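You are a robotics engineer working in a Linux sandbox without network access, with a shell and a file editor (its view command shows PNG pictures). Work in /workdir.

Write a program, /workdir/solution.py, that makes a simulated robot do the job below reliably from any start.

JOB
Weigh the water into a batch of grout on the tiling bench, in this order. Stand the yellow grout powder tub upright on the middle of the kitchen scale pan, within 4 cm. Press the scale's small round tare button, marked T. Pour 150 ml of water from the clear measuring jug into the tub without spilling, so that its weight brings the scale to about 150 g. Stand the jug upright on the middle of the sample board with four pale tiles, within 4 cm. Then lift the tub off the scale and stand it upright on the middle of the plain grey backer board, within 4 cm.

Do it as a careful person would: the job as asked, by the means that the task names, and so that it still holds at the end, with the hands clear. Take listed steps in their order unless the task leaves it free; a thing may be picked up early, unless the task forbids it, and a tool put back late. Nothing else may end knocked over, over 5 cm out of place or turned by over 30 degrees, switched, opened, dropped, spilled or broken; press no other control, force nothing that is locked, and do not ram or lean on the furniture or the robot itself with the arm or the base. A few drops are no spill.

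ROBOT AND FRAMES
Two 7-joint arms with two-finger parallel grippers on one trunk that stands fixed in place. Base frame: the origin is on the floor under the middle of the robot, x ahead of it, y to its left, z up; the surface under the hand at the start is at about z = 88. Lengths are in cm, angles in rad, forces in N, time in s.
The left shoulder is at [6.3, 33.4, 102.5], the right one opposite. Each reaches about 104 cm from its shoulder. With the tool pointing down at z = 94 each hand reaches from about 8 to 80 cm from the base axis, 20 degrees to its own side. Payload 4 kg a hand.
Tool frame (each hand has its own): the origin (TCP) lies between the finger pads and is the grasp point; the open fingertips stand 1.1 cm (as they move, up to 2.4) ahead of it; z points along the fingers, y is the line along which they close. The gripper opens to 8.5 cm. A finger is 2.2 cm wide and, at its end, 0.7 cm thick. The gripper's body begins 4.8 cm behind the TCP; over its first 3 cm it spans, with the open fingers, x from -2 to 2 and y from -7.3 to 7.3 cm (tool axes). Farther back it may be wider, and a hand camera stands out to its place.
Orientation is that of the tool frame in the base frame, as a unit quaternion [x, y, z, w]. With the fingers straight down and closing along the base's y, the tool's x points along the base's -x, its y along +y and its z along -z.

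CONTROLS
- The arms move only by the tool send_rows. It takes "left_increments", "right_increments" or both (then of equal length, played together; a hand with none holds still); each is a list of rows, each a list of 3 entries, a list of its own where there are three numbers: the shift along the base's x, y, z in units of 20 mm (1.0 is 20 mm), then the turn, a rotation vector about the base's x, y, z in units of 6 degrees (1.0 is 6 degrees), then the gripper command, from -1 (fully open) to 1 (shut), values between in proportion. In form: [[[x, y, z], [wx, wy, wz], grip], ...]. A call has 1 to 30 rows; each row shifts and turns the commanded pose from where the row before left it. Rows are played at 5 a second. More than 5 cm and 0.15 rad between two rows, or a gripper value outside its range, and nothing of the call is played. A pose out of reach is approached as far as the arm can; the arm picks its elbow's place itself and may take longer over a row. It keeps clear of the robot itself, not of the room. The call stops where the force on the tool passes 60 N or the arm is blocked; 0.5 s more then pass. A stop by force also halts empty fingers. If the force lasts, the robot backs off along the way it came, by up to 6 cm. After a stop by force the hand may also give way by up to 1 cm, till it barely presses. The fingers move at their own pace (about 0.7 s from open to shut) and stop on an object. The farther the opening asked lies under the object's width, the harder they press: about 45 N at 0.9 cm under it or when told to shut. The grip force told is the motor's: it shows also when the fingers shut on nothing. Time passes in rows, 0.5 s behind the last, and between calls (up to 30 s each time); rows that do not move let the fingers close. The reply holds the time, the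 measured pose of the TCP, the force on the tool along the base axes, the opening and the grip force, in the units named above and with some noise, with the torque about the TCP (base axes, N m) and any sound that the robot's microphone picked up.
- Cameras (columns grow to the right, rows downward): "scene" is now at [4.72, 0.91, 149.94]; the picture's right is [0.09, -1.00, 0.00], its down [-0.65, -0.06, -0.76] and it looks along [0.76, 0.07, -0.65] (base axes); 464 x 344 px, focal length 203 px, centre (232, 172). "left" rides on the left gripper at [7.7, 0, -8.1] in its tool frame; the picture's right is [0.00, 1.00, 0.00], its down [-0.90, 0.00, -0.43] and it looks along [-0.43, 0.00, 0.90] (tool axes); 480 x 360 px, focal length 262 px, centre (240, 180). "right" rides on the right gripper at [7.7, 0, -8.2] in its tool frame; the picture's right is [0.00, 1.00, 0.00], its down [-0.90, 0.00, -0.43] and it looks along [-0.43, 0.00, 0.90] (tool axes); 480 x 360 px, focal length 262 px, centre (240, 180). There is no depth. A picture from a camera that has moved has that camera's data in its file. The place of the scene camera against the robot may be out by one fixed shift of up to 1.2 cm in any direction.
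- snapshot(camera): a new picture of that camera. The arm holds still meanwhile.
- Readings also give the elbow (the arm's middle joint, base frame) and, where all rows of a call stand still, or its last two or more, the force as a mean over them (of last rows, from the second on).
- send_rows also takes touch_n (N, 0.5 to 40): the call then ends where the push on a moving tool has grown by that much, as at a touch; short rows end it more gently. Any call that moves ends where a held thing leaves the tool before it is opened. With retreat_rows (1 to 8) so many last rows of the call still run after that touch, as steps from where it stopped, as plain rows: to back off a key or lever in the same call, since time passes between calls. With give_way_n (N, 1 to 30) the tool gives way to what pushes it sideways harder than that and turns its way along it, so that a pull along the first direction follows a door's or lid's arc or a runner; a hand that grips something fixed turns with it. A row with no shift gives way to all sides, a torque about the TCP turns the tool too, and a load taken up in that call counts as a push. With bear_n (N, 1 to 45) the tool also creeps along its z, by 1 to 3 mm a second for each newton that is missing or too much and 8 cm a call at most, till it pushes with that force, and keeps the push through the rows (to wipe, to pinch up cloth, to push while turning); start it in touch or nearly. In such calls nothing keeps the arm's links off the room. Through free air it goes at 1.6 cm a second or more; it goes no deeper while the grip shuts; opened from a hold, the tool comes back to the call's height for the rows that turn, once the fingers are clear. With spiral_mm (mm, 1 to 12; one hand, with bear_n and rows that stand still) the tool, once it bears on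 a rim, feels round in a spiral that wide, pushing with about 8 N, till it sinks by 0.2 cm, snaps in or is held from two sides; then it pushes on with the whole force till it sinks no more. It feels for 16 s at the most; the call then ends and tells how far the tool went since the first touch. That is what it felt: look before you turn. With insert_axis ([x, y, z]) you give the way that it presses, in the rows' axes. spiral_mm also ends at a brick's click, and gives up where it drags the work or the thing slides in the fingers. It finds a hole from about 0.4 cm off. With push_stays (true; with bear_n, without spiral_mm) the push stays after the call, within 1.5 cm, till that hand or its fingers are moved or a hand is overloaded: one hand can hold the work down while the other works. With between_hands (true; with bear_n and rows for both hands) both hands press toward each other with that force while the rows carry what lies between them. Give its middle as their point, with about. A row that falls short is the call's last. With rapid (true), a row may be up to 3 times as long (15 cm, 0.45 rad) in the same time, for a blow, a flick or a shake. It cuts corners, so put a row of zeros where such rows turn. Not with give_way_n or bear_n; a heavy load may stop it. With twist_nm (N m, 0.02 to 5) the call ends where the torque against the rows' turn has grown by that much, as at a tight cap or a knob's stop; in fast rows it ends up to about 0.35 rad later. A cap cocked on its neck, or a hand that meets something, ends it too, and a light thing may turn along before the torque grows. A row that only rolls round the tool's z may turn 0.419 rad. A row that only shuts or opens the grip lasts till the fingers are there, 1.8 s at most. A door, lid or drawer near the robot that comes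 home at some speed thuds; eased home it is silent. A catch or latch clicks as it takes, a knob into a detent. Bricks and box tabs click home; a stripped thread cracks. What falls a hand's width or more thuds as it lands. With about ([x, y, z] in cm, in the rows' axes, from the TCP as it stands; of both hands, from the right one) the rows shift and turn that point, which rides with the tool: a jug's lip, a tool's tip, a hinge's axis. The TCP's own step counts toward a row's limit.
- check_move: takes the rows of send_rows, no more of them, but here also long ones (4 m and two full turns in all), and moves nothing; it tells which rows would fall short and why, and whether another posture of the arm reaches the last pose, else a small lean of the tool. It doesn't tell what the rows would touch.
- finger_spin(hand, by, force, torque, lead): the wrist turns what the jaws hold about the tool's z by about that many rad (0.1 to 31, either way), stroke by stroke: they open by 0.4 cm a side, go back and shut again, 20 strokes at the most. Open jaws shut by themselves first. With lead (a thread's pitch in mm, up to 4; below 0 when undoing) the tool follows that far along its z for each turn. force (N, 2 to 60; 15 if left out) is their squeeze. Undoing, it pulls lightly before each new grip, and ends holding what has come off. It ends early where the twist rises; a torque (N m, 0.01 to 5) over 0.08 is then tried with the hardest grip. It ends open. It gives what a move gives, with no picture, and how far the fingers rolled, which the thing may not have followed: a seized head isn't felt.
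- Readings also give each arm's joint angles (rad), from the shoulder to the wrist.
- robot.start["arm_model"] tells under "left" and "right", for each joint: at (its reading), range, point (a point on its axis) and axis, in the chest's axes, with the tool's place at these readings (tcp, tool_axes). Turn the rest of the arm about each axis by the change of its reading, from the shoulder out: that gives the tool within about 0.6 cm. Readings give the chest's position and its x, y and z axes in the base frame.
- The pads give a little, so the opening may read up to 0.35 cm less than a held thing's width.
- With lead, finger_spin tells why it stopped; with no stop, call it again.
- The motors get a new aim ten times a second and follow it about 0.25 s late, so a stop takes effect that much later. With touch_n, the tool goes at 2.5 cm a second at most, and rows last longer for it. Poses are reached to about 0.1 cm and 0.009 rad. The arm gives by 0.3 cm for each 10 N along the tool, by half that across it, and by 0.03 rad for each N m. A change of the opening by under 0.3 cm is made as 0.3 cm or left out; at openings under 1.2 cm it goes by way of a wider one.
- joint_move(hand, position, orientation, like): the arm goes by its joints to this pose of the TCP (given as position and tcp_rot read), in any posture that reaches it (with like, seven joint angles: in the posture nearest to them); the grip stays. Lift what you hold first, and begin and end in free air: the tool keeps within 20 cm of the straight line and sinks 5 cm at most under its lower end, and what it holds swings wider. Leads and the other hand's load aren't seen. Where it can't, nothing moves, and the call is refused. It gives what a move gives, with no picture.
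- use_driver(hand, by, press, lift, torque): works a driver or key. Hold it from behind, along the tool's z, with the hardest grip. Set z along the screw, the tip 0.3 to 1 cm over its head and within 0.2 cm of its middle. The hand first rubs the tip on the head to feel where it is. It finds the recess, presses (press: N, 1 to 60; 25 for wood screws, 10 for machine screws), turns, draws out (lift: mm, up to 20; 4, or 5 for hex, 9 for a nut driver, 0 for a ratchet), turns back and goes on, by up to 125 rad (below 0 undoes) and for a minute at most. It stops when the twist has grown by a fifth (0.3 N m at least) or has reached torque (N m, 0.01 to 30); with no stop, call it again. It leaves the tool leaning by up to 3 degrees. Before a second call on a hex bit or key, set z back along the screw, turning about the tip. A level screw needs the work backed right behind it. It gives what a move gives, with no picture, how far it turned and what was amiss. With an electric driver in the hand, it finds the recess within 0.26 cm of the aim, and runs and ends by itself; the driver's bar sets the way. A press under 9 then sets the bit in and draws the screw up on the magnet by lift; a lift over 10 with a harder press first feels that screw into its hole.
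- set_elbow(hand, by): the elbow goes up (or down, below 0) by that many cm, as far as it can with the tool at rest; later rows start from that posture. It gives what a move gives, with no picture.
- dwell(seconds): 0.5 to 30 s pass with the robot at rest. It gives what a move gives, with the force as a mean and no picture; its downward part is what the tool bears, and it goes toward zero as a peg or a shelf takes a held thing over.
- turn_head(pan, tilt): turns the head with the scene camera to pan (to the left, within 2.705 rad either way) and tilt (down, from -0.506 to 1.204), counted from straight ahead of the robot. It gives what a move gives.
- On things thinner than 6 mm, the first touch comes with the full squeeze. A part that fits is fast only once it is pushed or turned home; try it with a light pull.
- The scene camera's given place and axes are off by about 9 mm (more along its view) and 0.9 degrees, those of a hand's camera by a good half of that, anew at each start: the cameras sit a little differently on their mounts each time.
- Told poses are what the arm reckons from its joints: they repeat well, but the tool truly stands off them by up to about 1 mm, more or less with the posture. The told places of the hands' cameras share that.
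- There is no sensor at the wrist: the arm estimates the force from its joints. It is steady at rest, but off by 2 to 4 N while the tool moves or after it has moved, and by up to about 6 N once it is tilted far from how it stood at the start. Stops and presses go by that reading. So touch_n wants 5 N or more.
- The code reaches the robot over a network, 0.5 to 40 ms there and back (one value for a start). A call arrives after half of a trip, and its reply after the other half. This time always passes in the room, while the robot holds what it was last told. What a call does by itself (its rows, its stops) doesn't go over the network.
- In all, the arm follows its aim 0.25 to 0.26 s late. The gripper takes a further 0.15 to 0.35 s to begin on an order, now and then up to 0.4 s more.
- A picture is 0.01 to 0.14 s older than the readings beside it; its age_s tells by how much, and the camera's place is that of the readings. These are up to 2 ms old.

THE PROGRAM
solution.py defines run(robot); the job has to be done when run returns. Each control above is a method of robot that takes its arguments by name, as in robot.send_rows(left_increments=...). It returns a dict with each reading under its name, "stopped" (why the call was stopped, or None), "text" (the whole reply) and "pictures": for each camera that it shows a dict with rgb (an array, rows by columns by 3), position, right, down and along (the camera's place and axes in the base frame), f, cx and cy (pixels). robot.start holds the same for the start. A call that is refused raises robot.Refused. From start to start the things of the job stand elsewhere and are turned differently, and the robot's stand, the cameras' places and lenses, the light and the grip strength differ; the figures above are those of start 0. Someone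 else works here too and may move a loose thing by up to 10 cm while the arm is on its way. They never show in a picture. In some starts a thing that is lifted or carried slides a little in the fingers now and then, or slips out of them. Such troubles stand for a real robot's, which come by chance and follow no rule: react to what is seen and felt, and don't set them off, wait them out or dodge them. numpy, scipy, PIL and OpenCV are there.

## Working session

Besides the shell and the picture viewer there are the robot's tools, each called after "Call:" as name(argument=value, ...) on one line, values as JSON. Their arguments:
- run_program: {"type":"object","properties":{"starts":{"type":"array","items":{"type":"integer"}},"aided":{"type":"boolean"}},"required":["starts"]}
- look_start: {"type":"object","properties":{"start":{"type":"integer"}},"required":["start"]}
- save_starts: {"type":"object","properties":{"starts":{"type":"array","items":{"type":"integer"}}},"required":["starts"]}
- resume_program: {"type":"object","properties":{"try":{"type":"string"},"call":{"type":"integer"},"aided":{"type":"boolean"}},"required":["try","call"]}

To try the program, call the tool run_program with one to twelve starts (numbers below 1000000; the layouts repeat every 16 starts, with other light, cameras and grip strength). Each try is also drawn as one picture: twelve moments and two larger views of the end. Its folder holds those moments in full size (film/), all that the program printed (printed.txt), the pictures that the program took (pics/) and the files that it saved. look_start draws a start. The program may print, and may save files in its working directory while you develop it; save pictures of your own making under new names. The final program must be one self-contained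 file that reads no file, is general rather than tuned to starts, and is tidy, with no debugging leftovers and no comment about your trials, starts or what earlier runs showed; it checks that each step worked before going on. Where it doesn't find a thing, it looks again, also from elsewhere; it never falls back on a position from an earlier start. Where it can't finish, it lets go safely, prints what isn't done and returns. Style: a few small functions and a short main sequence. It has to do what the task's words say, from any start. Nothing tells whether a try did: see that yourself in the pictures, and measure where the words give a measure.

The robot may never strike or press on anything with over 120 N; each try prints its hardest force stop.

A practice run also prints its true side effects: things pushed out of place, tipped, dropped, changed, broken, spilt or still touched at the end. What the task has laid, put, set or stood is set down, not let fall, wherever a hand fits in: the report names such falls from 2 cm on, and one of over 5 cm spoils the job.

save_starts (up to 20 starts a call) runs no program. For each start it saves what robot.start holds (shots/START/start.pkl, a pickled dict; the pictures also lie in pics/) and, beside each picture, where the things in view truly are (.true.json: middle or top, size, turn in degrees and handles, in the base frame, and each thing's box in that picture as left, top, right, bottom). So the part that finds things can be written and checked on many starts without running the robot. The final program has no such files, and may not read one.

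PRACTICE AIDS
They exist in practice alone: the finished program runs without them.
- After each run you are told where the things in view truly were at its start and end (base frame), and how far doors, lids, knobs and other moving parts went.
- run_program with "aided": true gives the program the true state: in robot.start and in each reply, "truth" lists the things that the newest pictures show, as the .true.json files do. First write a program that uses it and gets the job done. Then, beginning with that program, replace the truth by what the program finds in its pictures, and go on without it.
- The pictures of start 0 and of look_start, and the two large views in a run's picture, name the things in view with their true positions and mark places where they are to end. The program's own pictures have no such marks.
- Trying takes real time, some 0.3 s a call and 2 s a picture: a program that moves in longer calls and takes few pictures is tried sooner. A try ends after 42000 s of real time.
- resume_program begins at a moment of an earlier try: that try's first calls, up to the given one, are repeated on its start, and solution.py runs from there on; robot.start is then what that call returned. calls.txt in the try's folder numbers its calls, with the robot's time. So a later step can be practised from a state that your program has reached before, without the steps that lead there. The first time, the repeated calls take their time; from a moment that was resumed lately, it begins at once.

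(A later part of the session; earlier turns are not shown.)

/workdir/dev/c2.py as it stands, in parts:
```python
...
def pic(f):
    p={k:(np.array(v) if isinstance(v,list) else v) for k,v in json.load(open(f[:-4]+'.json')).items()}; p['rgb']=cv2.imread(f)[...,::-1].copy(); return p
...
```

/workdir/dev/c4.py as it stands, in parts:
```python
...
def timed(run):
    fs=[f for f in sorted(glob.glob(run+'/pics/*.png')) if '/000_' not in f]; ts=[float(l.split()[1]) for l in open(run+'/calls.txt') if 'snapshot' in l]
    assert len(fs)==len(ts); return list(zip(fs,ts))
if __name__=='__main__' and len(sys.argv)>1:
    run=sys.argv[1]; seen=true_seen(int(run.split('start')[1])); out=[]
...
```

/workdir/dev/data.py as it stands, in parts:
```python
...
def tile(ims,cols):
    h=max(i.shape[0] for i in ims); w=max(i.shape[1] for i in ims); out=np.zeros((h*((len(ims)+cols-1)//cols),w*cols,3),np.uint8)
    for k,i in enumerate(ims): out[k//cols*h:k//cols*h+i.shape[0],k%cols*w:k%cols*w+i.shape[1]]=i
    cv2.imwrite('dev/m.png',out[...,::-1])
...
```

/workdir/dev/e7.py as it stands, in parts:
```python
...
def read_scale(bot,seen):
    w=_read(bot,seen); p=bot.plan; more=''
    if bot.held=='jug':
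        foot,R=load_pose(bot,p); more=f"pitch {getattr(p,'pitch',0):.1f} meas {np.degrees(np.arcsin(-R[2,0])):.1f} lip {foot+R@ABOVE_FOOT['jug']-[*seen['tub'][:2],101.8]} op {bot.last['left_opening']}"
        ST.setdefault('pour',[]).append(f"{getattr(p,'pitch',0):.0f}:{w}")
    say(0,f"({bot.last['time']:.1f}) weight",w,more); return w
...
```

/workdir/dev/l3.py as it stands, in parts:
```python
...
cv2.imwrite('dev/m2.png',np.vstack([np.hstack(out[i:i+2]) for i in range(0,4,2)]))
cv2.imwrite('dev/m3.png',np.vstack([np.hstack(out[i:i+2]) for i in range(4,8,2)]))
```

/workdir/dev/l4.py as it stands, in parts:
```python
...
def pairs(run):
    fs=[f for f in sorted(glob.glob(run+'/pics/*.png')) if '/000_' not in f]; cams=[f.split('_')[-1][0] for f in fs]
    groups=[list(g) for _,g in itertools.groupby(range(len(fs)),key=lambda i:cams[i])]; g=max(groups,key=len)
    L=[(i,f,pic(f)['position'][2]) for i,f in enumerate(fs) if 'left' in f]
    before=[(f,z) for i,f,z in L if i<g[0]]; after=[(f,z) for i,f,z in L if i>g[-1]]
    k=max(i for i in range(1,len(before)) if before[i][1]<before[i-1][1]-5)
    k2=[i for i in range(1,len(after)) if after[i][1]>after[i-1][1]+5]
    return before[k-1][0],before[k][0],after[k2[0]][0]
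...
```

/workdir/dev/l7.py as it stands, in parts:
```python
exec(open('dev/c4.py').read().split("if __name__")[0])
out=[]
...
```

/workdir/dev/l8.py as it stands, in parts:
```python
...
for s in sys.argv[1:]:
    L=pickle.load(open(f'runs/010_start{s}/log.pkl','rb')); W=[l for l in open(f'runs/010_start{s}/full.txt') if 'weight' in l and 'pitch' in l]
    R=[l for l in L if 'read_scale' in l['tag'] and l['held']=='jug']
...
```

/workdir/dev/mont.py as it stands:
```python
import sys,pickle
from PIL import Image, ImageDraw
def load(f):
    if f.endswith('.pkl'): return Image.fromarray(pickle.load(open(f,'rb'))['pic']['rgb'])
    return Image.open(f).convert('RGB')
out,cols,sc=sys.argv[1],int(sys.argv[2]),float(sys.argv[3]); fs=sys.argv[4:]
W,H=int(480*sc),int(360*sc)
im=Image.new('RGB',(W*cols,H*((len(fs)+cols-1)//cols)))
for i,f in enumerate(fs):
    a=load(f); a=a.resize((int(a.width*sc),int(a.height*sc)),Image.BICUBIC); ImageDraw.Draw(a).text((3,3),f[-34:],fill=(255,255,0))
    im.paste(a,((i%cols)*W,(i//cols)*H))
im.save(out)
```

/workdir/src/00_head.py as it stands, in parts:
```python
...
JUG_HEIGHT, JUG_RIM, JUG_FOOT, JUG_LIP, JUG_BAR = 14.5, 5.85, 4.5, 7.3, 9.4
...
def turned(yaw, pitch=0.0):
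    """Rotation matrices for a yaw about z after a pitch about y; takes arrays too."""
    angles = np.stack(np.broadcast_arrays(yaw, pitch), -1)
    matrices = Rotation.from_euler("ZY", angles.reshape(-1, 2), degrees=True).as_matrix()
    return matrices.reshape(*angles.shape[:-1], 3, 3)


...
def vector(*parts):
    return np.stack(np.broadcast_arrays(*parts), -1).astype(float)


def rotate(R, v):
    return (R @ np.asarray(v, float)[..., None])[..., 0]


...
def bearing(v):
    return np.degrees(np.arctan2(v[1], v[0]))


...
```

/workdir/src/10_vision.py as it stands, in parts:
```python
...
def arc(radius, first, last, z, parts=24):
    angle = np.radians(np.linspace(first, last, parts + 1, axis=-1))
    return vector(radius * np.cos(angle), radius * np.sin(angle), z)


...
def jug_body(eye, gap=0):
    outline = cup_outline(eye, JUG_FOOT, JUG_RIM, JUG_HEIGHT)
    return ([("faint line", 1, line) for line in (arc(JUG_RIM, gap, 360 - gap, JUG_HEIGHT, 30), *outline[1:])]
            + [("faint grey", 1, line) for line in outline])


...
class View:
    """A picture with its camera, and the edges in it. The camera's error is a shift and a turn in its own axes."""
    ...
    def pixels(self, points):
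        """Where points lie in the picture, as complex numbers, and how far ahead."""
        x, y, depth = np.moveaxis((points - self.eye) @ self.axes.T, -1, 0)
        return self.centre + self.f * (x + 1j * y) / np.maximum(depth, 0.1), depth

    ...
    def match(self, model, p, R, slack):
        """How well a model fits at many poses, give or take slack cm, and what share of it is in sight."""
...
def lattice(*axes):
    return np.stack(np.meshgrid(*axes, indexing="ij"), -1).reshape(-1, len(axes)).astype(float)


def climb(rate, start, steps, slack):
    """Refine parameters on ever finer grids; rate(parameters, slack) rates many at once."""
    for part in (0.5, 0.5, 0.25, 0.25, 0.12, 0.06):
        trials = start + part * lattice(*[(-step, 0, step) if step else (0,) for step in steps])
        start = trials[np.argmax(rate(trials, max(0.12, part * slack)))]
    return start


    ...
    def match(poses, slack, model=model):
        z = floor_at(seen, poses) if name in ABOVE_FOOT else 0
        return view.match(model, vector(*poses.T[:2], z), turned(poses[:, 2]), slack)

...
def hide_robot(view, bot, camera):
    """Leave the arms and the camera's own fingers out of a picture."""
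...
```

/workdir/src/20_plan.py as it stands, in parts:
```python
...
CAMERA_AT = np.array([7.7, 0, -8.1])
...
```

Call:
run_program(starts=[0,3,4,6,7,8,10,12], aided=true)

```text
start 0: the program ran to its end; ended at 289 s after 199 calls; force stops 0; side effects: jug is still touched; picture: runs/021_start0/film.png
truly, at the start (base frame, cm): grout powder tub middle [75.0, -4.6, 94.0], turned 49.0 degrees; kitchen scale pan top [57.4, -23.0, 89.8], turned -90.0 degrees; kitchen scale tare button middle [47.0, -28.5, 89.9], slid to -0.0 (shut 0.0, open 0.2); measuring jug middle [47.5, -1.5, 95.2], turned 166.0 degrees; tiled sample board middle [54.7, 28.9, 89.0], turned -7.0 degrees; backer board middle [84.0, -30.0, 88.6], turned 90.0 degrees; kitchen scale middle [55.6, -23.0, 88.9], turned -90.0 degrees
truly, at the end (base frame, cm): grout powder tub middle [56.4, -22.8, 95.8], turned 41.0 degrees; kitchen scale tare button middle [47.0, -28.5, 89.9], slid to -0.0 (shut 0.0, open 0.2); measuring jug middle [34.5, -10.1, 100.7], turned 163.0 degrees; tiled sample board middle [54.7, 28.9, 89.0], turned -7.0 degrees; backer board middle [84.0, -30.0, 88.6], turned 90.0 degrees; kitchen scale middle [55.6, -23.0, 88.9], turned -90.0 degrees; tile snapper carriage middle [54.6, -53.0, 100.6], slid to 0.0 (shut 0.0, open 34.5); scoring wheel middle [54.6, -53.0, 94.4], slid to -0.0 (shut 0.0, open 0.6); corner fixing block middle [81.1, -35.5, 122.2], turned -90.0 degrees; corner fixing block middle [84.5, -35.5, 122.2], turned -89.0 degrees; bottom left bits cabinet drawer middle [86.1, -35.5, 122.9], slid to 0.0 (shut 0.0, open 12.5); lever connector middle [81.7, -47.1, 121.7], turned 2.0 degrees; corner fixing block middle [81.1, -35.4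, 129.5], turned -87.0 degrees; bottom second bits cabinet drawer middle [86.1, -45.2, 122.9], slid to 0.0 (shut 0.0, open 12.5); lever connector middle [81.7, -43.2, 129.0], turned 2.0 degrees; corner fixing block middle [84.5, -35.5, 129.5], turned -89.0 degrees
truly, parts that move: kitchen scale tare button slides from 0 (shut) to 2 (open) mm: -0 at the start, -0 to 1.6 on the way, -0 at the end; tile snapper carriage slides from 0 (shut) to 345 (open) mm: 0 at the start, 0 to 0 on the way, 0 at the end; tile snapper lever turns from 0 (shut) to 32 (open) degrees: -0 at the start, -0 to -0 on the way, -0 at the end; scoring wheel slides from 0 (shut) to 6 (open) mm: -0 at the start, -0 to -0 on the way, -0 at the end; bottom left bits cabinet drawer slides from 0 (shut) to 125 (open) mm: 0 at the start, 0 to 0 on the way, 0 at the end; third left bits cabinet drawer slides from 0 (shut) to 125 (open) mm: 0 at the start, 0 to 0 on the way, 0 at the end; bottom second bits cabinet drawer slides from 0 (shut) to 125 (open) mm: 0 at the start, 0 to 0 on the way, 0 at the end
standard 58.0:0 60.0:10 61.0:22 62.0:36 63.0:69 64.0:86 65.0:114 65.6:138 65.6:158 65.6:165 65.6:170 65.6:171 65.6:173 [174] [None, 174]
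[None, None] ('grip', [144, None]) ('slide', [147, None]) ('lift', [144, None])

start 3: the program ran to its end; ended at 280 s after 200 calls; force stops 0; side effects: jug is still touched; picture: runs/021_start3/film.png
truly, at the start (base frame, cm): grout powder tub middle [80.3, 3.2, 94.0], turned 90.0 degrees; kitchen scale pan top [47.4, -32.2, 89.8], turned -90.0 degrees; kitchen scale tare button middle [37.0, -37.7, 89.9], slid to -0.0 (shut 0.0, open 0.2); measuring jug middle [37.4, -14.1, 95.2], turned -176.0 degrees; tiled sample board middle [46.2, 16.8, 89.0], turned 81.0 degrees; backer board middle [74.0, -39.2, 88.6], turned 90.0 degrees; grout sponge middle [42.0, 60.0, 90.5]; adhesive tub middle [69.6, 70.0, 93.3], turned -90.0 degrees; kitchen scale middle [45.6, -32.2, 88.9], turned -90.0 degrees; notched trowel middle [69.6, 33.8, 91.0], turned 105.0 degrees; tile snapper carriage middle [49.6, -53.0, 100.6], slid to 0.0 (shut 0.0, open 34.5)
truly, at the end (base frame, cm): grout powder tub middle [47.7, -31.4, 95.8], turned 25.0 degrees; kitchen scale tare button middle [37.0, -37.7, 89.9], slid to -0.0 (shut 0.0, open 0.2); measuring jug middle [25.6, -19.8, 100.4], turned 171.0 degrees; tiled sample board middle [46.2, 16.8, 89.0], turned 81.0 degrees; backer board middle [74.0, -39.2, 88.6], turned 90.0 degrees; kitchen scale middle [45.6, -32.2, 88.9], turned -90.0 degrees; corner fixing block middle [76.1, -35.4, 122.2], turned -90.0 degrees; lever connector middle [76.7, -43.2, 121.7], turned 3.0 degrees; corner fixing block middle [79.6, -35.4, 122.2], turned -89.0 degrees; lever connector middle [76.7, -47.0, 121.7], turned 2.0 degrees; corner fixing block middle [76.1, -35.4, 129.5], turned -87.0 degrees; bottom left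 bits cabinet drawer middle [81.1, -35.4, 122.9], slid to 0.0 (shut 0.0, open 12.5)
truly, parts that move: kitchen scale tare button slides from 0 (shut) to 2 (open) mm: -0 at the start, -0 to 2 on the way, -0 at the end; tile snapper carriage slides from 0 (shut) to 345 (open) mm: 0 at the start, 0 to 0 on the way, 0 at the end; tile snapper lever turns from 0 (shut) to 32 (open) degrees: -0 at the start, -0 to -0 on the way, -0 at the end; scoring wheel slides from 0 (shut) to 6 (open) mm: -0 at the start, -0 to -0 on the way, -0 at the end; bottom left bits cabinet drawer slides from 0 (shut) to 125 (open) mm: 0 at the start, 0 to 0 on the way, 0 at the end; third left bits cabinet drawer slides from 0 (shut) to 125 (open) mm: 0 at the start, 0 to 0 on the way, 0 at the end; bottom second bits cabinet drawer slides from 0 (shut) to 125 (open) mm: 0 at the start, 0 to 0 on the way, 0 at the end
far wall 58.0:19 60.0:20 61.0:35 62.0:72 63.0:87 64.0:109 65.0:127 65.6:153 65.6:168 65.6:173 65.6:180 65.6:183 65.6:187 [188] [None, 188]
[189, None] ('grip', [159, None]) ('slide', [154, None]) ('lift', [167, None])

start 4: the program ran to its end; ended at 277 s after 196 calls; force stops 0; side effects: jug is still touched; picture: runs/021_start4/film.png
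truly, at the start (base frame, cm): grout powder tub middle [76.2, 1.4, 94.0], turned 38.0 degrees; kitchen scale pan top [42.4, -16.9, 89.8], turned -90.0 degrees; kitchen scale tare button middle [32.0, -22.4, 89.9], slid to -0.0 (shut 0.0, open 0.2); measuring jug middle [38.8, 5.9, 95.2], turned 12.0 degrees; tiled sample board middle [36.5, 36.5, 89.0], turned -174.0 degrees; backer board middle [70.5, -42.1, 88.6], turned -85.0 degrees; kitchen scale middle [40.6, -16.9, 88.9], turned -90.0 degrees; tile snapper carriage middle [44.6, -53.0, 100.6], slid to 0.0 (shut 0.0, open 34.5)
truly, at the end (base frame, cm): grout powder tub middle [41.5, -17.2, 95.8], turned -5.0 degrees; kitchen scale tare button middle [32.0, -22.4, 89.9], slid to -0.0 (shut 0.0, open 0.2); measuring jug middle [60.8, 1.8, 100.6], turned 35.0 degrees; tiled sample board middle [36.5, 36.5, 89.0], turned -174.0 degrees; backer board middle [70.5, -42.1, 88.6], turned -85.0 degrees; kitchen scale middle [40.6, -16.9, 88.9], turned -90.0 degrees; tile snapper carriage middle [44.6, -53.0, 100.6], slid to 0.0 (shut 0.0, open 34.5); scoring wheel middle [44.6, -53.0, 94.4], slid to -0.0 (shut 0.0, open 0.6); notched trowel middle [64.6, 49.1, 91.0], turned 105.0 degrees; corner fixing block middle [71.1, -35.5, 122.2], turned -90.0 degrees
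truly, parts that move: kitchen scale tare button slides from 0 (shut) to 2 (open) mm: -0 at the start, -0 to 1.7 on the way, -0 at the end; tile snapper carriage slides from 0 (shut) to 345 (open) mm: 0 at the start, 0 to 0 on the way, 0 at the end; scoring wheel slides from 0 (shut) to 6 (open) mm: -0 at the start, -0 to -0 on the way, -0 at the end; bottom third bits cabinet drawer slides from 0 (shut) to 125 (open) mm: 0 at the start, 0 to 0 on the way, 0 at the end; third third bits cabinet drawer slides from 0 (shut) to 125 (open) mm: 0 at the start, 0 to 0 on the way, 0 at the end; tile snapper lever turns from 0 (shut) to 32 (open) degrees: -0 at the start, -0 to -0 on the way, -0 at the end; bottom left bits cabinet drawer slides from 0 (shut) to 125 (open) mm: 0 at the start, 0 to 0 on the way, 0 at the end; bottom second bits cabinet drawer slides from 0 (shut) to 125 (open) mm: 0 at the start, 0 to 0 on the way, 0 at the end
centre 58.0:-5 60.0:19 61.0:41 62.0:59 63.0:88 64.0:120 65.0:151 65.6:175 65.6:198 65.6:207 65.6:210 65.6:210 65.6:214 [215] [None, 213]
[None, None] ('grip', [None, None]) ('slide', [None, None]) ('lift', [None, 155])

start 6: the program ran to its end; ended at 283 s after 190 calls; force stops 0; side effects: jug is still touched; picture: runs/021_start6/film.png
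truly, at the start (base frame, cm): grout powder tub middle [69.3, 20.3, 94.0], turned -4.0 degrees; kitchen scale pan top [52.4, -24.5, 89.8], turned -90.0 degrees; kitchen scale tare button middle [42.0, -30.0, 89.9], slid to -0.0 (shut 0.0, open 0.2); measuring jug middle [40.5, -4.4, 95.2], turned 178.0 degrees; tiled sample board middle [46.6, 25.5, 89.0], turned 90.0 degrees; backer board middle [77.4, -19.9, 88.6], turned 100.0 degrees; grout sponge middle [47.0, 65.0, 90.5]; kitchen scale middle [50.6, -24.5, 88.9], turned -90.0 degrees; tile snapper carriage middle [54.6, -48.0, 100.6], slid to 0.0 (shut 0.0, open 34.5)
truly, at the end (base frame, cm): grout powder tub middle [52.8, -24.6, 95.8], turned -70.0 degrees; kitchen scale tare button middle [42.0, -30.0, 89.9], slid to -0.0 (shut 0.0, open 0.2); measuring jug middle [30.7, -12.8, 99.8], turned 169.0 degrees; tiled sample board middle [46.6, 25.5, 89.0], turned 90.0 degrees; backer board middle [77.4, -19.9, 88.6], turned 100.0 degrees; kitchen scale middle [50.6, -24.5, 88.9], turned -90.0 degrees; tile snapper carriage middle [54.6, -48.0, 100.6], slid to 0.0 (shut 0.0, open 34.5); scoring wheel middle [54.6, -48.0, 94.4], slid to -0.0 (shut 0.0, open 0.6); corner fixing block middle [81.1, -30.5, 122.2], turned -90.0 degrees; lever connector middle [81.7, -38.2, 121.7], turned 3.0 degrees; tile snapper lever middle [61.1, -67.3, 103.5], turned to -0.0 degrees (shut 0.0, open 32.0); lever connector middle [81.7, -42.1, 121.7], turned 2.0 degrees; bottom left bits cabinet drawer middle [86.1, -30.5, 122.9], slid to 0.0 (shut 0.0, open 12.5); corner fixing block middle [81.1, -30.4, 129.5], turned -87.0 degrees; corner fixing block middle [81.1, -49.8, 122.2], turned -90.0 degrees; bottom second bits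 cabinet drawer middle [86.1, -40.2, 122.9], slid to 0.0 (shut 0.0, open 12.5)
truly, parts that move: kitchen scale tare button slides from 0 (shut) to 2 (open) mm: -0 at the start, -0 to 1.4 on the way, -0 at the end; tile snapper carriage slides from 0 (shut) to 345 (open) mm: 0 at the start, 0 to 0 on the way, 0 at the end; tile snapper lever turns from 0 (shut) to 32 (open) degrees: -0 at the start, -0 to -0 on the way, -0 at the end; scoring wheel slides from 0 (shut) to 6 (open) mm: -0 at the start, -0 to -0 on the way, -0 at the end; bottom left bits cabinet drawer slides from 0 (shut) to 125 (open) mm: 0 at the start, 0 to 0 on the way, 0 at the end; third left bits cabinet drawer slides from 0 (shut) to 125 (open) mm: 0 at the start, 0 to 0 on the way, 0 at the end; second left bits cabinet drawer slides from 0 (shut) to 125 (open) mm: 0 at the start, 0 to 0 on the way, 0 at the end; bottom second bits cabinet drawer slides from 0 (shut) to 125 (open) mm: 0 at the start, 0 to 0 on the way, 0 at the end
fast 65.6:120 65.6:152 65.6:169 65.6:178 65.6:182 65.6:187 65.6:187 65.6:194 [193] [None, 191]
[194, None] ('grip', [156, None]) ('slide', [170, None]) ('lift', [169, None])

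start 7: the program ran to its end; ended at 278 s after 206 calls; force stops 0; side effects: jug is still touched; picture: runs/021_start7/film.png
truly, at the start (base frame, cm): grout powder tub middle [63.6, 0.1, 94.0], turned -14.0 degrees; kitchen scale pan top [47.4, -26.7, 89.8], turned -90.0 degrees; kitchen scale tare button middle [37.0, -32.2, 89.9], slid to -0.0 (shut 0.0, open 0.2); measuring jug middle [38.9, -8.8, 95.2], turned 164.0 degrees; tiled sample board middle [41.6, 39.0, 89.0], turned 13.0 degrees; backer board middle [72.6, -35.5, 88.6], turned -95.0 degrees; kitchen scale middle [45.6, -26.7, 88.9], turned -90.0 degrees; tile snapper carriage middle [49.6, -48.0, 100.6], slid to 0.0 (shut 0.0, open 34.5); scoring wheel middle [49.6, -48.0, 94.4], slid to -0.0 (shut 0.0, open 0.6)
truly, at the end (base frame, cm): grout powder tub middle [47.5, -26.5, 95.8], turned -78.0 degrees; kitchen scale tare button middle [37.0, -32.2, 89.9], slid to -0.0 (shut 0.0, open 0.2); measuring jug middle [26.3, -11.7, 100.6], turned 161.0 degrees; tiled sample board middle [41.6, 39.0, 89.0], turned 13.0 degrees; backer board middle [72.6, -35.5, 88.6], turned -95.0 degrees; kitchen scale middle [45.6, -26.7, 88.9], turned -90.0 degrees; tile snapper carriage middle [49.6, -48.0, 100.6], slid to 0.0 (shut 0.0, open 34.5); scoring wheel middle [49.6, -48.0, 94.4], slid to -0.0 (shut 0.0, open 0.6); corner fixing block middle [76.1, -30.4, 122.2], turned -90.0 degrees; lever connector middle [76.7, -38.2, 121.7], turned 3.0 degrees; lever connector middle [76.7, -42.0, 121.7], turned 2.0 degrees; corner fixing block middle [79.5, -30.4, 122.2], turned -89.0 degrees; corner fixing block middle [76.1, -49.8, 122.2], turned -90.0 degrees; bottom left bits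 cabinet drawer middle [81.1, -30.4, 122.9], slid to 0.0 (shut 0.0, open 12.5); corner fixing block middle [76.1, -30.4, 129.5], turned -87.0 degrees; bottom second bits cabinet drawer middle [81.1, -40.1, 122.9], slid to 0.0 (shut 0.0, open 12.5)
truly, parts that move: kitchen scale tare button slides from 0 (shut) to 2 (open) mm: -0 at the start, -0 to 1.3 on the way, -0 at the end; tile snapper carriage slides from 0 (shut) to 345 (open) mm: 0 at the start, 0 to 0 on the way, 0 at the end; scoring wheel slides from 0 (shut) to 6 (open) mm: -0 at the start, -0 to -0 on the way, -0 at the end; tile snapper lever turns from 0 (shut) to 32 (open) degrees: -0 at the start, -0 to -0 on the way, -0 at the end; bottom left bits cabinet drawer slides from 0 (shut) to 125 (open) mm: 0 at the start, 0 to 0 on the way, 0 at the end; third left bits cabinet drawer slides from 0 (shut) to 125 (open) mm: 0 at the start, 0 to 0 on the way, 0 at the end; bottom second bits cabinet drawer slides from 0 (shut) to 125 (open) mm: 0 at the start, 0 to 0 on the way, 0 at the end
slow 58.6:4 59.0:16 59.3:15 59.7:19 60.0:17 60.4:24 60.7:23 61.1:38 61.4:43 61.8:58 62.1:61 62.5:67 62.8:77 63.2:83 63.5:90 63.9:100 64.2:109 64.6:123 64.9:132 65.3:139 65.6:146 65.6:157 65.6:161 65.6:164 [165] [None, 160]
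[161, None] ('grip', [None, None]) ('slide', [154, None]) ('lift', [151, None])

start 8: the program ran to its end; ended at 408 s after 257 calls; force stops 0; side effects: spilled 6 ml or g; jug is still touched; something was spilt; picture: runs/021_start8/film.png
truly, at the start (base frame, cm): grout powder tub middle [83.5, 10.1, 94.0], turned 57.0 degrees; kitchen scale pan top [44.1, -23.0, 89.8], turned -90.0 degrees; kitchen scale tare button middle [33.7, -28.5, 89.9], slid to -0.0 (shut 0.0, open 0.2); measuring jug middle [38.6, -0.8, 95.2], turned -145.0 degrees; tiled sample board middle [36.9, 29.2, 89.0], turned -86.0 degrees; backer board middle [70.7, -30.0, 88.6], turned 90.0 degrees; kitchen scale middle [42.3, -23.0, 88.9], turned -90.0 degrees
truly, at the end (base frame, cm): grout powder tub middle [44.2, -23.4, 95.8], turned 13.0 degrees; kitchen scale tare button middle [33.7, -28.5, 89.9], slid to -0.0 (shut 0.0, open 0.2); measuring jug middle [66.1, -11.1, 99.7], turned 15.0 degrees; tiled sample board middle [36.9, 29.2, 89.0], turned -86.0 degrees; backer board middle [70.7, -30.0, 88.6], turned 90.0 degrees; kitchen scale middle [42.3, -23.0, 88.9], turned -90.0 degrees; tile snapper carriage middle [49.6, -53.0, 100.6], slid to 0.0 (shut 0.0, open 34.5); scoring wheel middle [49.6, -53.0, 94.4], slid to -0.0 (shut 0.0, open 0.6); corner fixing block middle [76.1, -35.4, 122.2], turned -90.0 degrees; corner fixing block middle [79.6, -35.4, 122.2], turned -89.0 degrees; bottom left bits cabinet drawer middle [81.1, -35.4, 122.9], slid to 0.0 (shut 0.0, open 12.5); corner fixing block middle [76.1, -35.4, 129.5], turned -87.0 degrees; corner fixing block middle [79.6, -35.4, 129.5], turned -89.0 degrees; third left bits cabinet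 drawer middle [81.1, -35.4, 130.2], slid to 0.0 (shut 0.0, open 12.5); lever connector middle [76.7, -43.2, 121.7], turned 3.0 degrees; bottom second bits cabinet drawer middle [81.1, -45.1, 122.9], slid to 0.0 (shut 0.0, open 12.5)
truly, parts that move: kitchen scale tare button slides from 0 (shut) to 2 (open) mm: -0 at the start, -0 to 1.5 on the way, -0 at the end; tile snapper carriage slides from 0 (shut) to 345 (open) mm: 0 at the start, 0 to 0 on the way, 0 at the end; scoring wheel slides from 0 (shut) to 6 (open) mm: -0 at the start, -0 to -0 on the way, -0 at the end; tile snapper lever turns from 0 (shut) to 32 (open) degrees: -0 at the start, -0 to -0 on the way, -0 at the end; bottom left bits cabinet drawer slides from 0 (shut) to 125 (open) mm: 0 at the start, 0 to 0 on the way, 0 at the end; third left bits cabinet drawer slides from 0 (shut) to 125 (open) mm: 0 at the start, 0 to 0 on the way, 0 at the end; bottom second bits cabinet drawer slides from 0 (shut) to 125 (open) mm: 0 at the start, 0 to 0 on the way, 0 at the end
sweep 58.0:3 60.0:31 61.0:72 62.0:76 63.0:121 64.0:145 65.0:156 65.6:193 65.6:190 65.6:214 65.6:208 65.6:208 65.6:210 [212] [None, 167]
[None, None] ('grip', [None, None]) ('slide', [None, None]) ('lift', [None, None])

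start 10: the program ran to its end; ended at 268 s after 195 calls; force stops 0; side effects: jug is still touched; picture: runs/021_start10/film.png
truly, at the start (base frame, cm): grout powder tub middle [73.8, -10.0, 94.0], turned -64.0 degrees; kitchen scale pan top [47.4, -34.7, 89.8], turned -90.0 degrees; kitchen scale tare button middle [37.0, -40.2, 89.9], slid to -0.0 (shut 0.0, open 0.2); measuring jug middle [48.0, -12.6, 95.2], turned 176.0 degrees; tiled sample board middle [48.2, 25.4, 89.0], turned -87.0 degrees; backer board middle [77.6, -39.2, 88.6], turned 88.0 degrees; kitchen scale middle [45.6, -34.7, 88.9], turned -90.0 degrees
truly, at the end (base frame, cm): grout powder tub middle [46.5, -34.3, 95.8], turned -106.0 degrees; kitchen scale tare button middle [37.0, -40.2, 89.9], slid to -0.0 (shut 0.0, open 0.2); measuring jug middle [24.9, -22.1, 100.8], turned 169.0 degrees; tiled sample board middle [48.2, 25.4, 89.0], turned -87.0 degrees; backer board middle [77.6, -39.2, 88.6], turned 88.0 degrees; kitchen scale middle [45.6, -34.7, 88.9], turned -90.0 degrees; tile snapper carriage middle [49.6, -58.0, 100.6], slid to 0.0 (shut 0.0, open 34.5); corner fixing block middle [76.1, -40.4, 122.2], turned -90.0 degrees; lever connector middle [76.7, -48.2, 121.7], turned 3.0 degrees; corner fixing block middle [79.6, -40.4, 122.2], turned -89.0 degrees
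truly, parts that move: kitchen scale tare button slides from 0 (shut) to 2 (open) mm: -0 at the start, -0 to 1.7 on the way, -0 at the end; tile snapper carriage slides from 0 (shut) to 345 (open) mm: 0 at the start, 0 to 0 on the way, 0 at the end; scoring wheel slides from 0 (shut) to 6 (open) mm: -0 at the start, -0 to -0 on the way, -0 at the end; tile snapper lever turns from 0 (shut) to 32 (open) degrees: -0 at the start, -0 to -0 on the way, -0 at the end; bottom left bits cabinet drawer slides from 0 (shut) to 125 (open) mm: 0 at the start, 0 to 0 on the way, 0 at the end; third left bits cabinet drawer slides from 0 (shut) to 125 (open) mm: 0 at the start, 0 to 0 on the way, 0 at the end
side wall 58.0:8 60.0:29 61.0:34 62.0:67 63.0:95 64.0:126 65.0:168 65.6:180 65.6:200 65.6:207 65.6:209 65.6:209 65.6:208 [195] [None, 153]
[153, None] ('grip', [148, None]) ('slide', [148, None]) ('lift', [165, None])

start 12: the program ran to its end; ended at 349 s after 236 calls; force stops 0; side effects: jug is still touched; picture: runs/021_start12/film.png
truly, at the start (base frame, cm): grout powder tub middle [82.2, 14.3, 94.0], turned 10.0 degrees; kitchen scale pan top [47.4, -12.6, 89.8], turned -90.0 degrees; kitchen scale tare button middle [37.0, -18.1, 89.9], slid to -0.0 (shut 0.0, open 0.2); measuring jug middle [43.2, 9.0, 95.2], turned -147.0 degrees; tiled sample board middle [41.6, 37.4, 89.0], turned 90.0 degrees; backer board middle [76.8, -19.0, 88.6], turned -99.0 degrees; kitchen scale middle [45.6, -12.6, 88.9], turned -90.0 degrees; tile snapper carriage middle [49.6, -48.0, 100.6], slid to 0.0 (shut 0.0, open 34.5)
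truly, at the end (base frame, cm): grout powder tub middle [47.1, -12.4, 95.8], turned -5.0 degrees; kitchen scale tare button middle [37.0, -18.1, 89.9], slid to -0.0 (shut 0.0, open 0.2); measuring jug middle [66.5, 6.3, 100.0], turned 28.0 degrees; tiled sample board middle [41.6, 37.4, 89.0], turned 90.0 degrees; backer board middle [76.8, -19.0, 88.6], turned -99.0 degrees; kitchen scale middle [45.6, -12.6, 88.9], turned -90.0 degrees; tile snapper carriage middle [49.6, -48.0, 100.6], slid to 0.0 (shut 0.0, open 34.5); scoring wheel middle [49.6, -48.0, 94.4], slid to -0.0 (shut 0.0, open 0.6); notched trowel middle [69.6, 53.4, 91.0], turned 105.0 degrees; corner fixing block middle [76.1, -30.5, 122.2], turned -90.0 degrees
truly, parts that move: kitchen scale tare button slides from 0 (shut) to 2 (open) mm: -0 at the start, -0 to 1.2 on the way, -0 at the end; tile snapper carriage slides from 0 (shut) to 345 (open) mm: 0 at the start, 0 to 0 on the way, 0 at the end; scoring wheel slides from 0 (shut) to 6 (open) mm: -0 at the start, -0 to -0 on the way, -0 at the end; tile snapper lever turns from 0 (shut) to 32 (open) degrees: -0 at the start, -0 to -0 on the way, -0 at the end; bottom left bits cabinet drawer slides from 0 (shut) to 125 (open) mm: 0 at the start, 0 to 0 on the way, 0 at the end; third left bits cabinet drawer slides from 0 (shut) to 125 (open) mm: 0 at the start, 0 to 0 on the way, 0 at the end; second left bits cabinet drawer slides from 0 (shut) to 125 (open) mm: 0 at the start, 0 to 0 on the way, 0 at the end
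portions 60.0:24 62.0:33 62.0:71 62.0:91 55.0:91 55.0:90 55.0:92 62.0:105 64.0:117 64.0:142 64.0:150 57.0:154 57.0:157 57.0:156 64.0:168 65.6:192 65.6:199 65.6:202 65.6:204 65.6:204 [201] [None, 203]
[None, 201] ('grip', [None, 168]) ('slide', [None, 159]) ('lift', [None, 147])
```

```bash
cd /workdir
python dev/mont.py dev/m2.png 1 1.3 $(for s in 0 3 4 6 7 8 10 12; do echo runs/021_start$s/display.png; done) | tail -1
cat > dev/l9.py <<'EOF'
exec(open('dev/c4.py').read().split("if __name__")[0])
ims=[]
for s in (0,3,4,6,7,8,10,12):
    run=f'runs/021_start{s}'; D=pickle.load(open(run+'/log.pkl','rb')); T=timed(run)
    for lab in ('start','end'):
        l=[l for l in D['log'] if l['label']==lab and l['cam']=='left'][-1]
        f=min([(abs(t-l['read']['time']),f) for f,t in T if 'left' in f])[1]
        im=cv2.imread(f); cv2.putText(im,f'{s} {lab} {f[-12:-9]}',(3,18),0,0.6,(0,255,255),2); ims.append(im)
cv2.imwrite('dev/m3.png',np.vstack([np.hstack(ims[i:i+4]) for i in range(0,16,4)]))
EOF
python dev/l9.py
```

```text
(no output)
```

View /workdir/dev/m2.png

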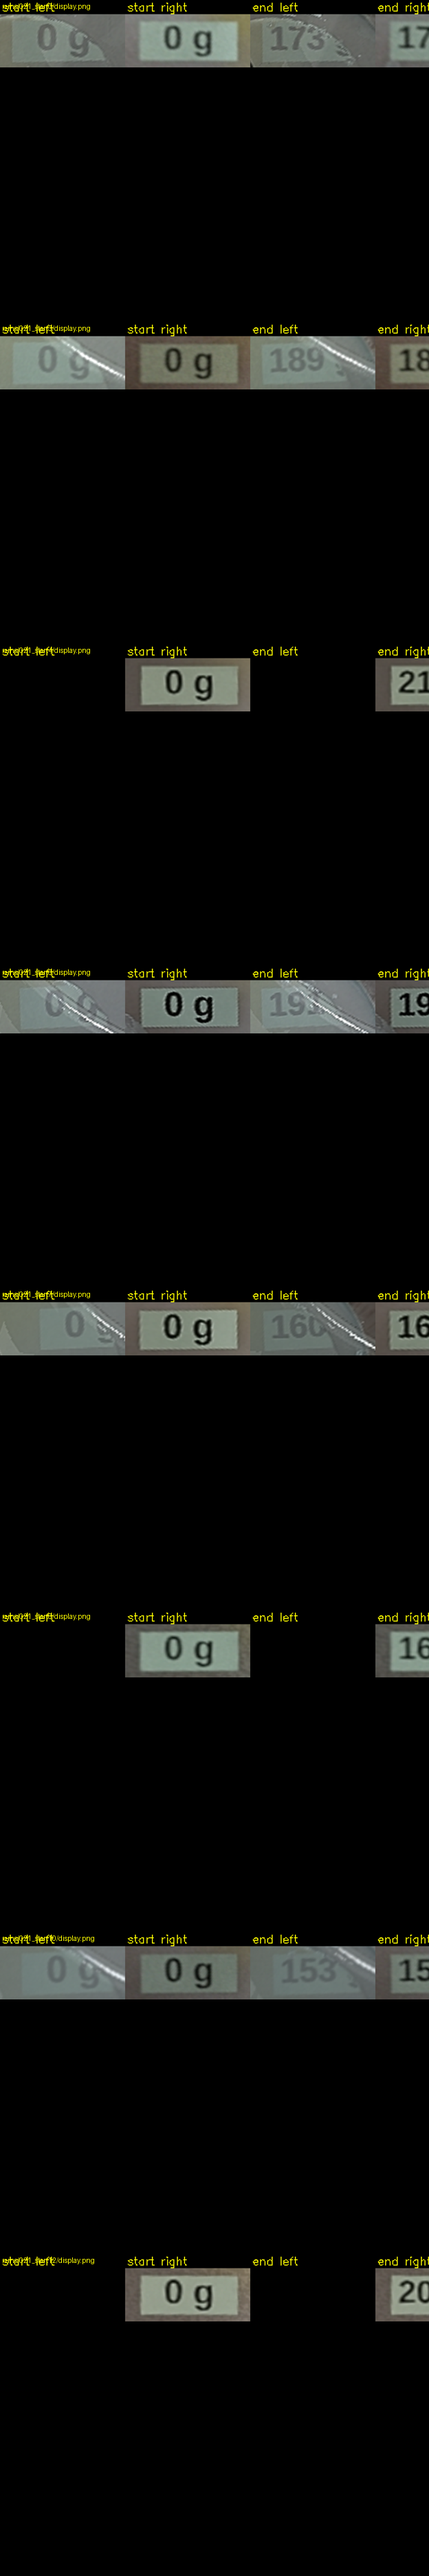

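View /workdir/dev/m3.png

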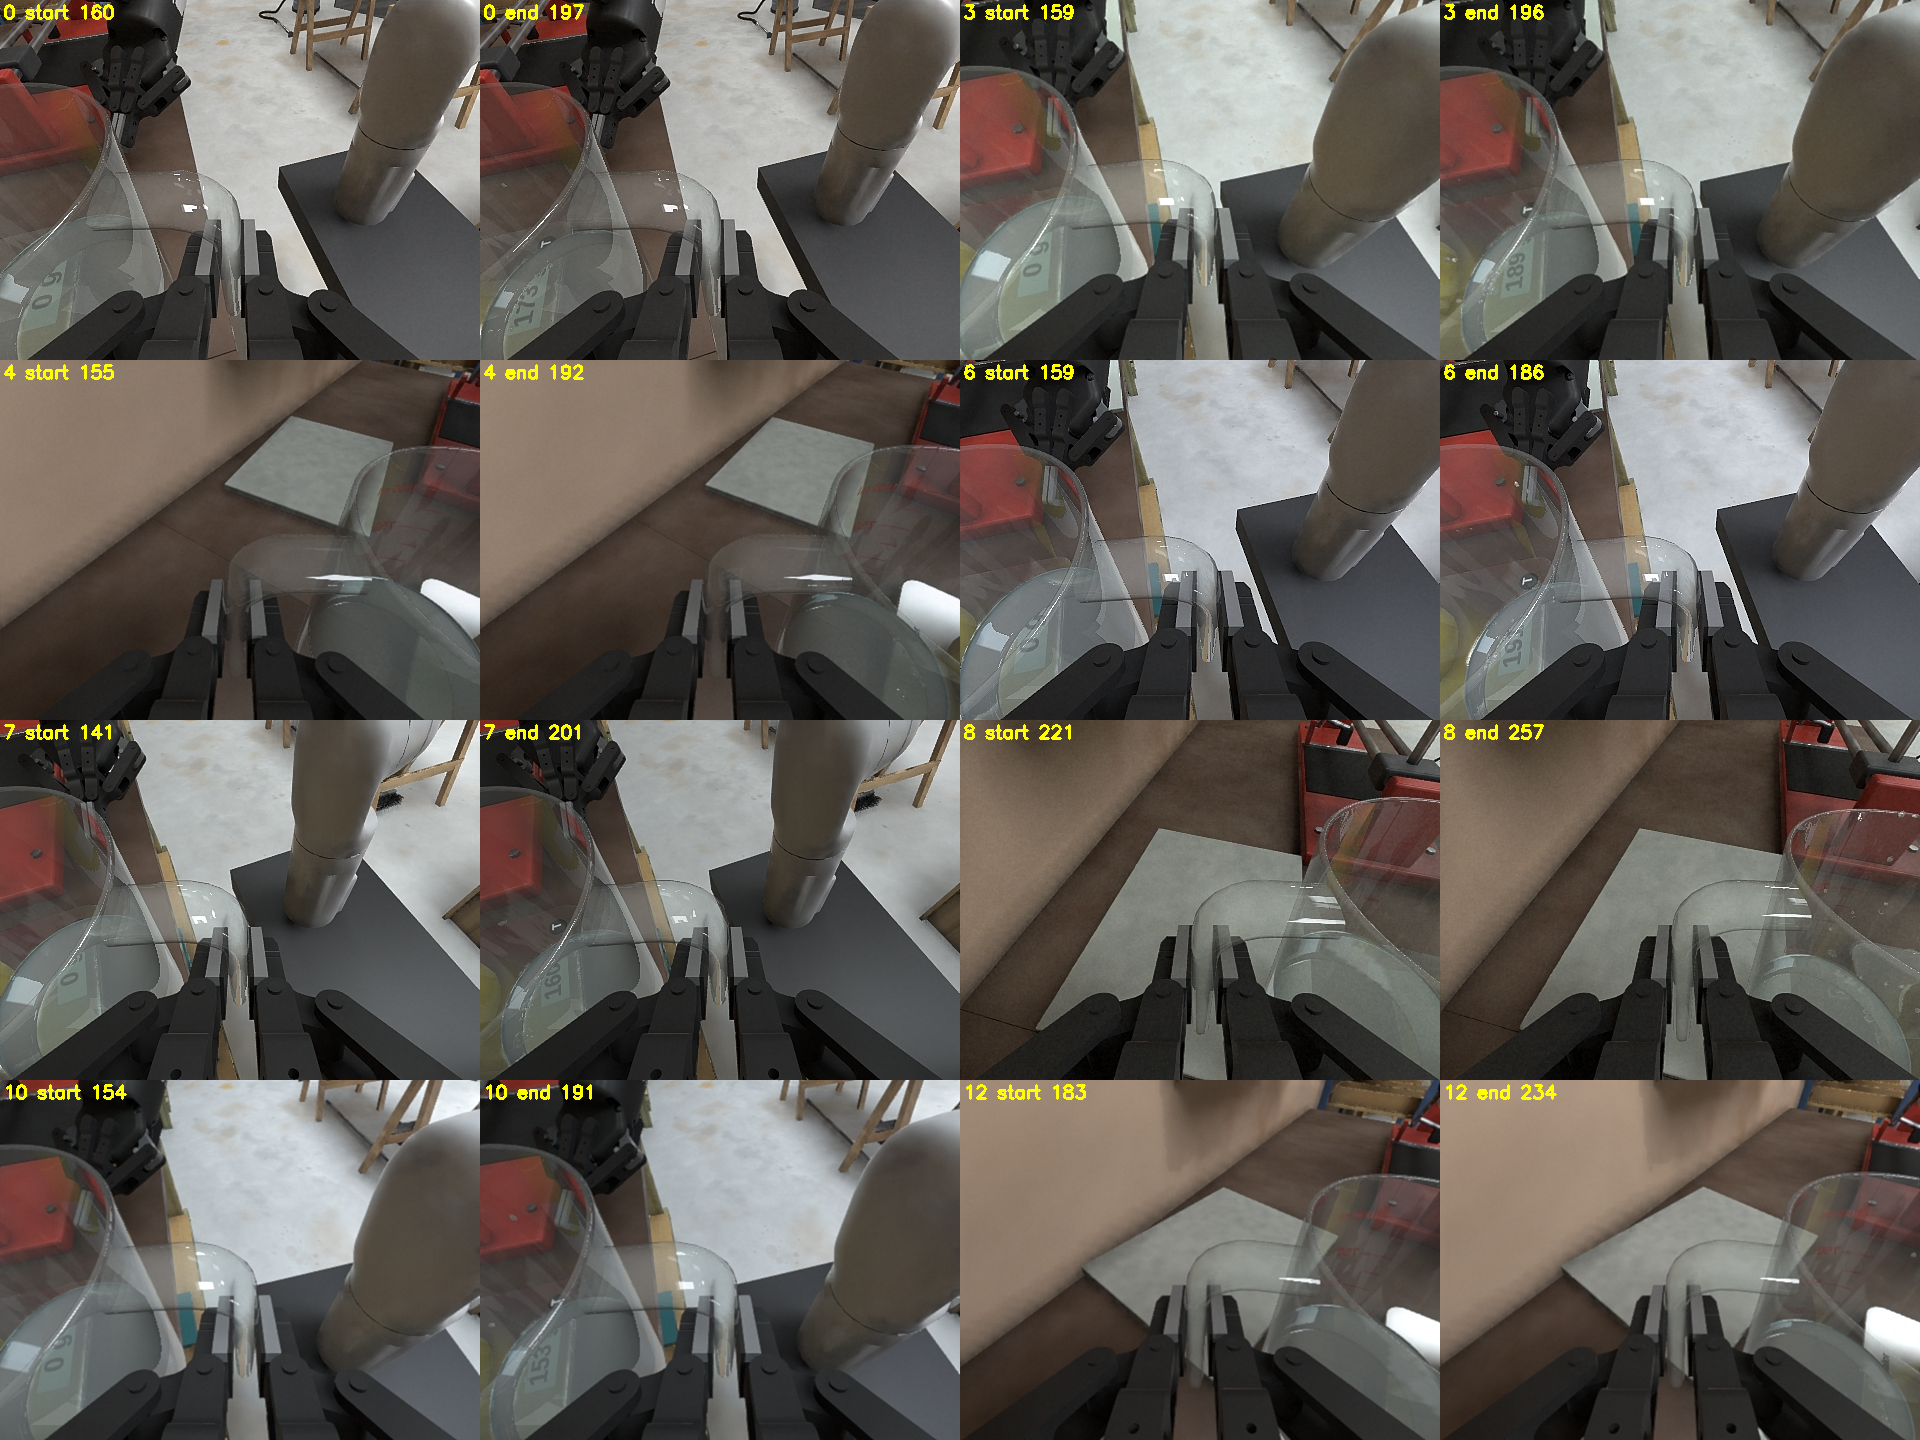

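```bash
cd /workdir && cat > dev/la.py <<'EOF'
exec(open('dev/c4.py').read().split("if __name__")[0])
CAM=np.array([[0,1,0],[-0.9,0,-0.43],[-0.43,0,0.9]]); CAM=CAM/np.linalg.norm(CAM,axis=1,keepdims=True)
class B:
    def __init__(s,p):
        A=np.array([p['right'],p['down'],p['along']]); s.R=Rotation.from_matrix(A.T@CAM).as_matrix(); s.p=p['position']-s.R@CAMERA_AT; s.last={'left_opening':1.0}
    def pose(s,h): return s.p,s.R
    def balls(s,h): return np.tile([0,0,-500,1.],(18,1))
def held_jug(v,b,start=None):
    z=b.R[:,2]; best=[]
    for side in ((90,-90) if start is None else (start[0],)):
        R=turned(bearing(z)-side); foot=b.p+0.9*z+R@[JUG_BAR,0,-9.3]
        def poses(S):
            turn=Rotation.from_rotvec(S[:,3:]@R.T,degrees=True).as_matrix()
            return b.p+rotate(turn,foot-b.p+S[:,:3]@R.T),turn@R
        rate=lambda S,sl: v.match(jug_model,*poses(S),sl)[0]-abs(S-(0 if start is None else start[1]))@[.01,.01,.005,.001,.001,.002]
        if start is None:
            tr=lattice((-.4,0,.4),(-.8,-.4,0,.4,.8),np.arange(-1.2,.9,.4),(-8,-4,0,4),(-3,0,3),(-3,0,3)); s=tr[np.argmax(rate(tr,0.3))]
        else: s=start[1]
        s=climb(rate,s,(.4,.4,.4,4,3,3),0.3); best.append((rate(s[None],0.15)[0],side,s,*[a[0] for a in poses(s[None])]))
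    return max(best,key=lambda e:e[0])
H=np.arange(2.3,6.5,0.02)
def level_fit(v,foot,R,kind):
    def model(eye):
        r=(JUG_FOOT+(JUG_RIM-JUG_FOOT)*H/JUG_HEIGHT-0.2)[:,None]; toward=bearing(eye.T)
        a=np.radians(toward[:,None]+np.linspace(70,290,45))
        return [(kind,1,vector(r*np.cos(a),r*np.sin(a),0))]
    return v.match(model,foot+H[:,None]*R[:,2],np.broadcast_to(np.eye(3),(len(H),3,3)),0.08)[0]
def in_hand_pair(run):
    fs=[f for f in sorted(glob.glob(run+'/pics/*.png')) if '/000_' not in f]; cams=[f.split('_')[-1][0] for f in fs]
    groups=[list(g) for _,g in itertools.groupby(range(len(fs)),key=lambda i:cams[i])]; g=max(groups,key=len)
    return [f for f in fs[:g[0]] if 'left' in f][-1],[f for f in fs[g[-1]:] if 'left' in f][0]
if __name__=='__main__':
  ims=[]; RES={}
  for run in sum([sorted(glob.glob(a+'*')) for a in sys.argv[1:]],[]):
    st=None; line=[]
    for f in in_hand_pair(run):
        p=pic(f); v=View(p,np.zeros(6)); b=B(p); hide_robot(v,b,'left')
        fit,side,s,foot,R=held_jug(v,b,st); st=(side,s)
        c={k:level_fit(v,foot,R,k) for k in ('line','faint grey')}; tot=c['line']+c['faint grey']
        h=H[np.argmax(tot)]; line.append((H[np.argmax(c['line'])],H[np.argmax(c['faint grey'])],h,tot.max(),fit))
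        im=cv2.resize(cv2.imread(f),None,fx=1,fy=1); r=JUG_FOOT+(JUG_RIM-JUG_FOOT)*h/JUG_HEIGHT-0.2
        for pts in (foot+h*R[:,2]+arc(r,0,360,0,40),foot+arc(JUG_RIM,0,360,JUG_HEIGHT,60)@R.T):
            for q in v.pixels(pts)[0]: cv2.circle(im,(int(round(q.real)),int(round(q.imag))),1,(0,0,255),-1)
        im=im[60:,:240] if side<0 else im[60:,240:]
        cv2.putText(im,f'{run[5:8]} {run.split("start")[1]} {h:.2f}',(3,18),0,0.55,(0,255,255),2); ims.append(im)
    a=np.array(line); print(run[5:],side,a[0].round(2),a[1].round(2),'drop',(a[0]-a[1])[:3].round(2))
  while len(ims)%8: ims.append(ims[0]*0)
  cv2.imwrite('dev/m2.png',np.vstack([np.hstack(ims[i:i+8]) for i in range(0,len(ims),8)]))
EOF
python dev/la.py runs/018_ runs/021_
```

```text
018_start12 -90 [2.3  5.18 5.16 0.63 0.26] [3.72 4.1  3.76 0.59 0.29] drop [-1.42  1.08  1.4 ]
018_start4 90 [5.04 5.5  5.04 0.43 0.22] [3.6  4.36 4.38 0.49 0.25] drop [1.44 1.14 0.66]
018_start6 -90 [5.48 5.66 5.56 0.67 0.22] [2.3  2.38 2.34 0.33 0.26] drop [3.18 3.28 3.22]
018_start7 -90 [4.72 4.72 4.72 0.71 0.25] [3.48 3.66 3.6  0.8  0.25] drop [1.24 1.06 1.12]
021_start0 -90 [5.28 5.28 5.28 0.78 0.26] [3.44 3.56 3.54 0.84 0.26] drop [1.84 1.72 1.74]
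021_start10 -90 [2.68 5.04 4.58 0.41 0.23] [2.3  3.64 2.3  0.45 0.24] drop [0.38 1.4  2.28]
021_start12 90 [5.36 5.46 5.44 0.68 0.25] [3.76 3.76 3.76 0.94 0.27] drop [1.6  1.7  1.68]
021_start3 -90 [5.52 5.52 5.52 0.97 0.22] [3.72 3.7  3.72 0.82 0.24] drop [1.8  1.82 1.8 ]
021_start4 90 [4.66 5.04 4.8  0.41 0.23] [2.82 2.68 2.8  0.54 0.23] drop [1.84 2.36 2.  ]
021_start6 -90 [5.3  5.42 5.4  0.98 0.28] [3.7  3.58 3.62 0.9  0.28] drop [1.6  1.84 1.78]
021_start7 -90 [5.54 5.64 5.62 0.9  0.22] [3.74 3.86 3.82 0.82 0.24] drop [1.8  1.78 1.8 ]
021_start8 90 [4.98 5.06 5.04 0.79 0.26] [3.   3.06 3.04 0.66 0.21] drop [1.98 2.   2.  ]
```

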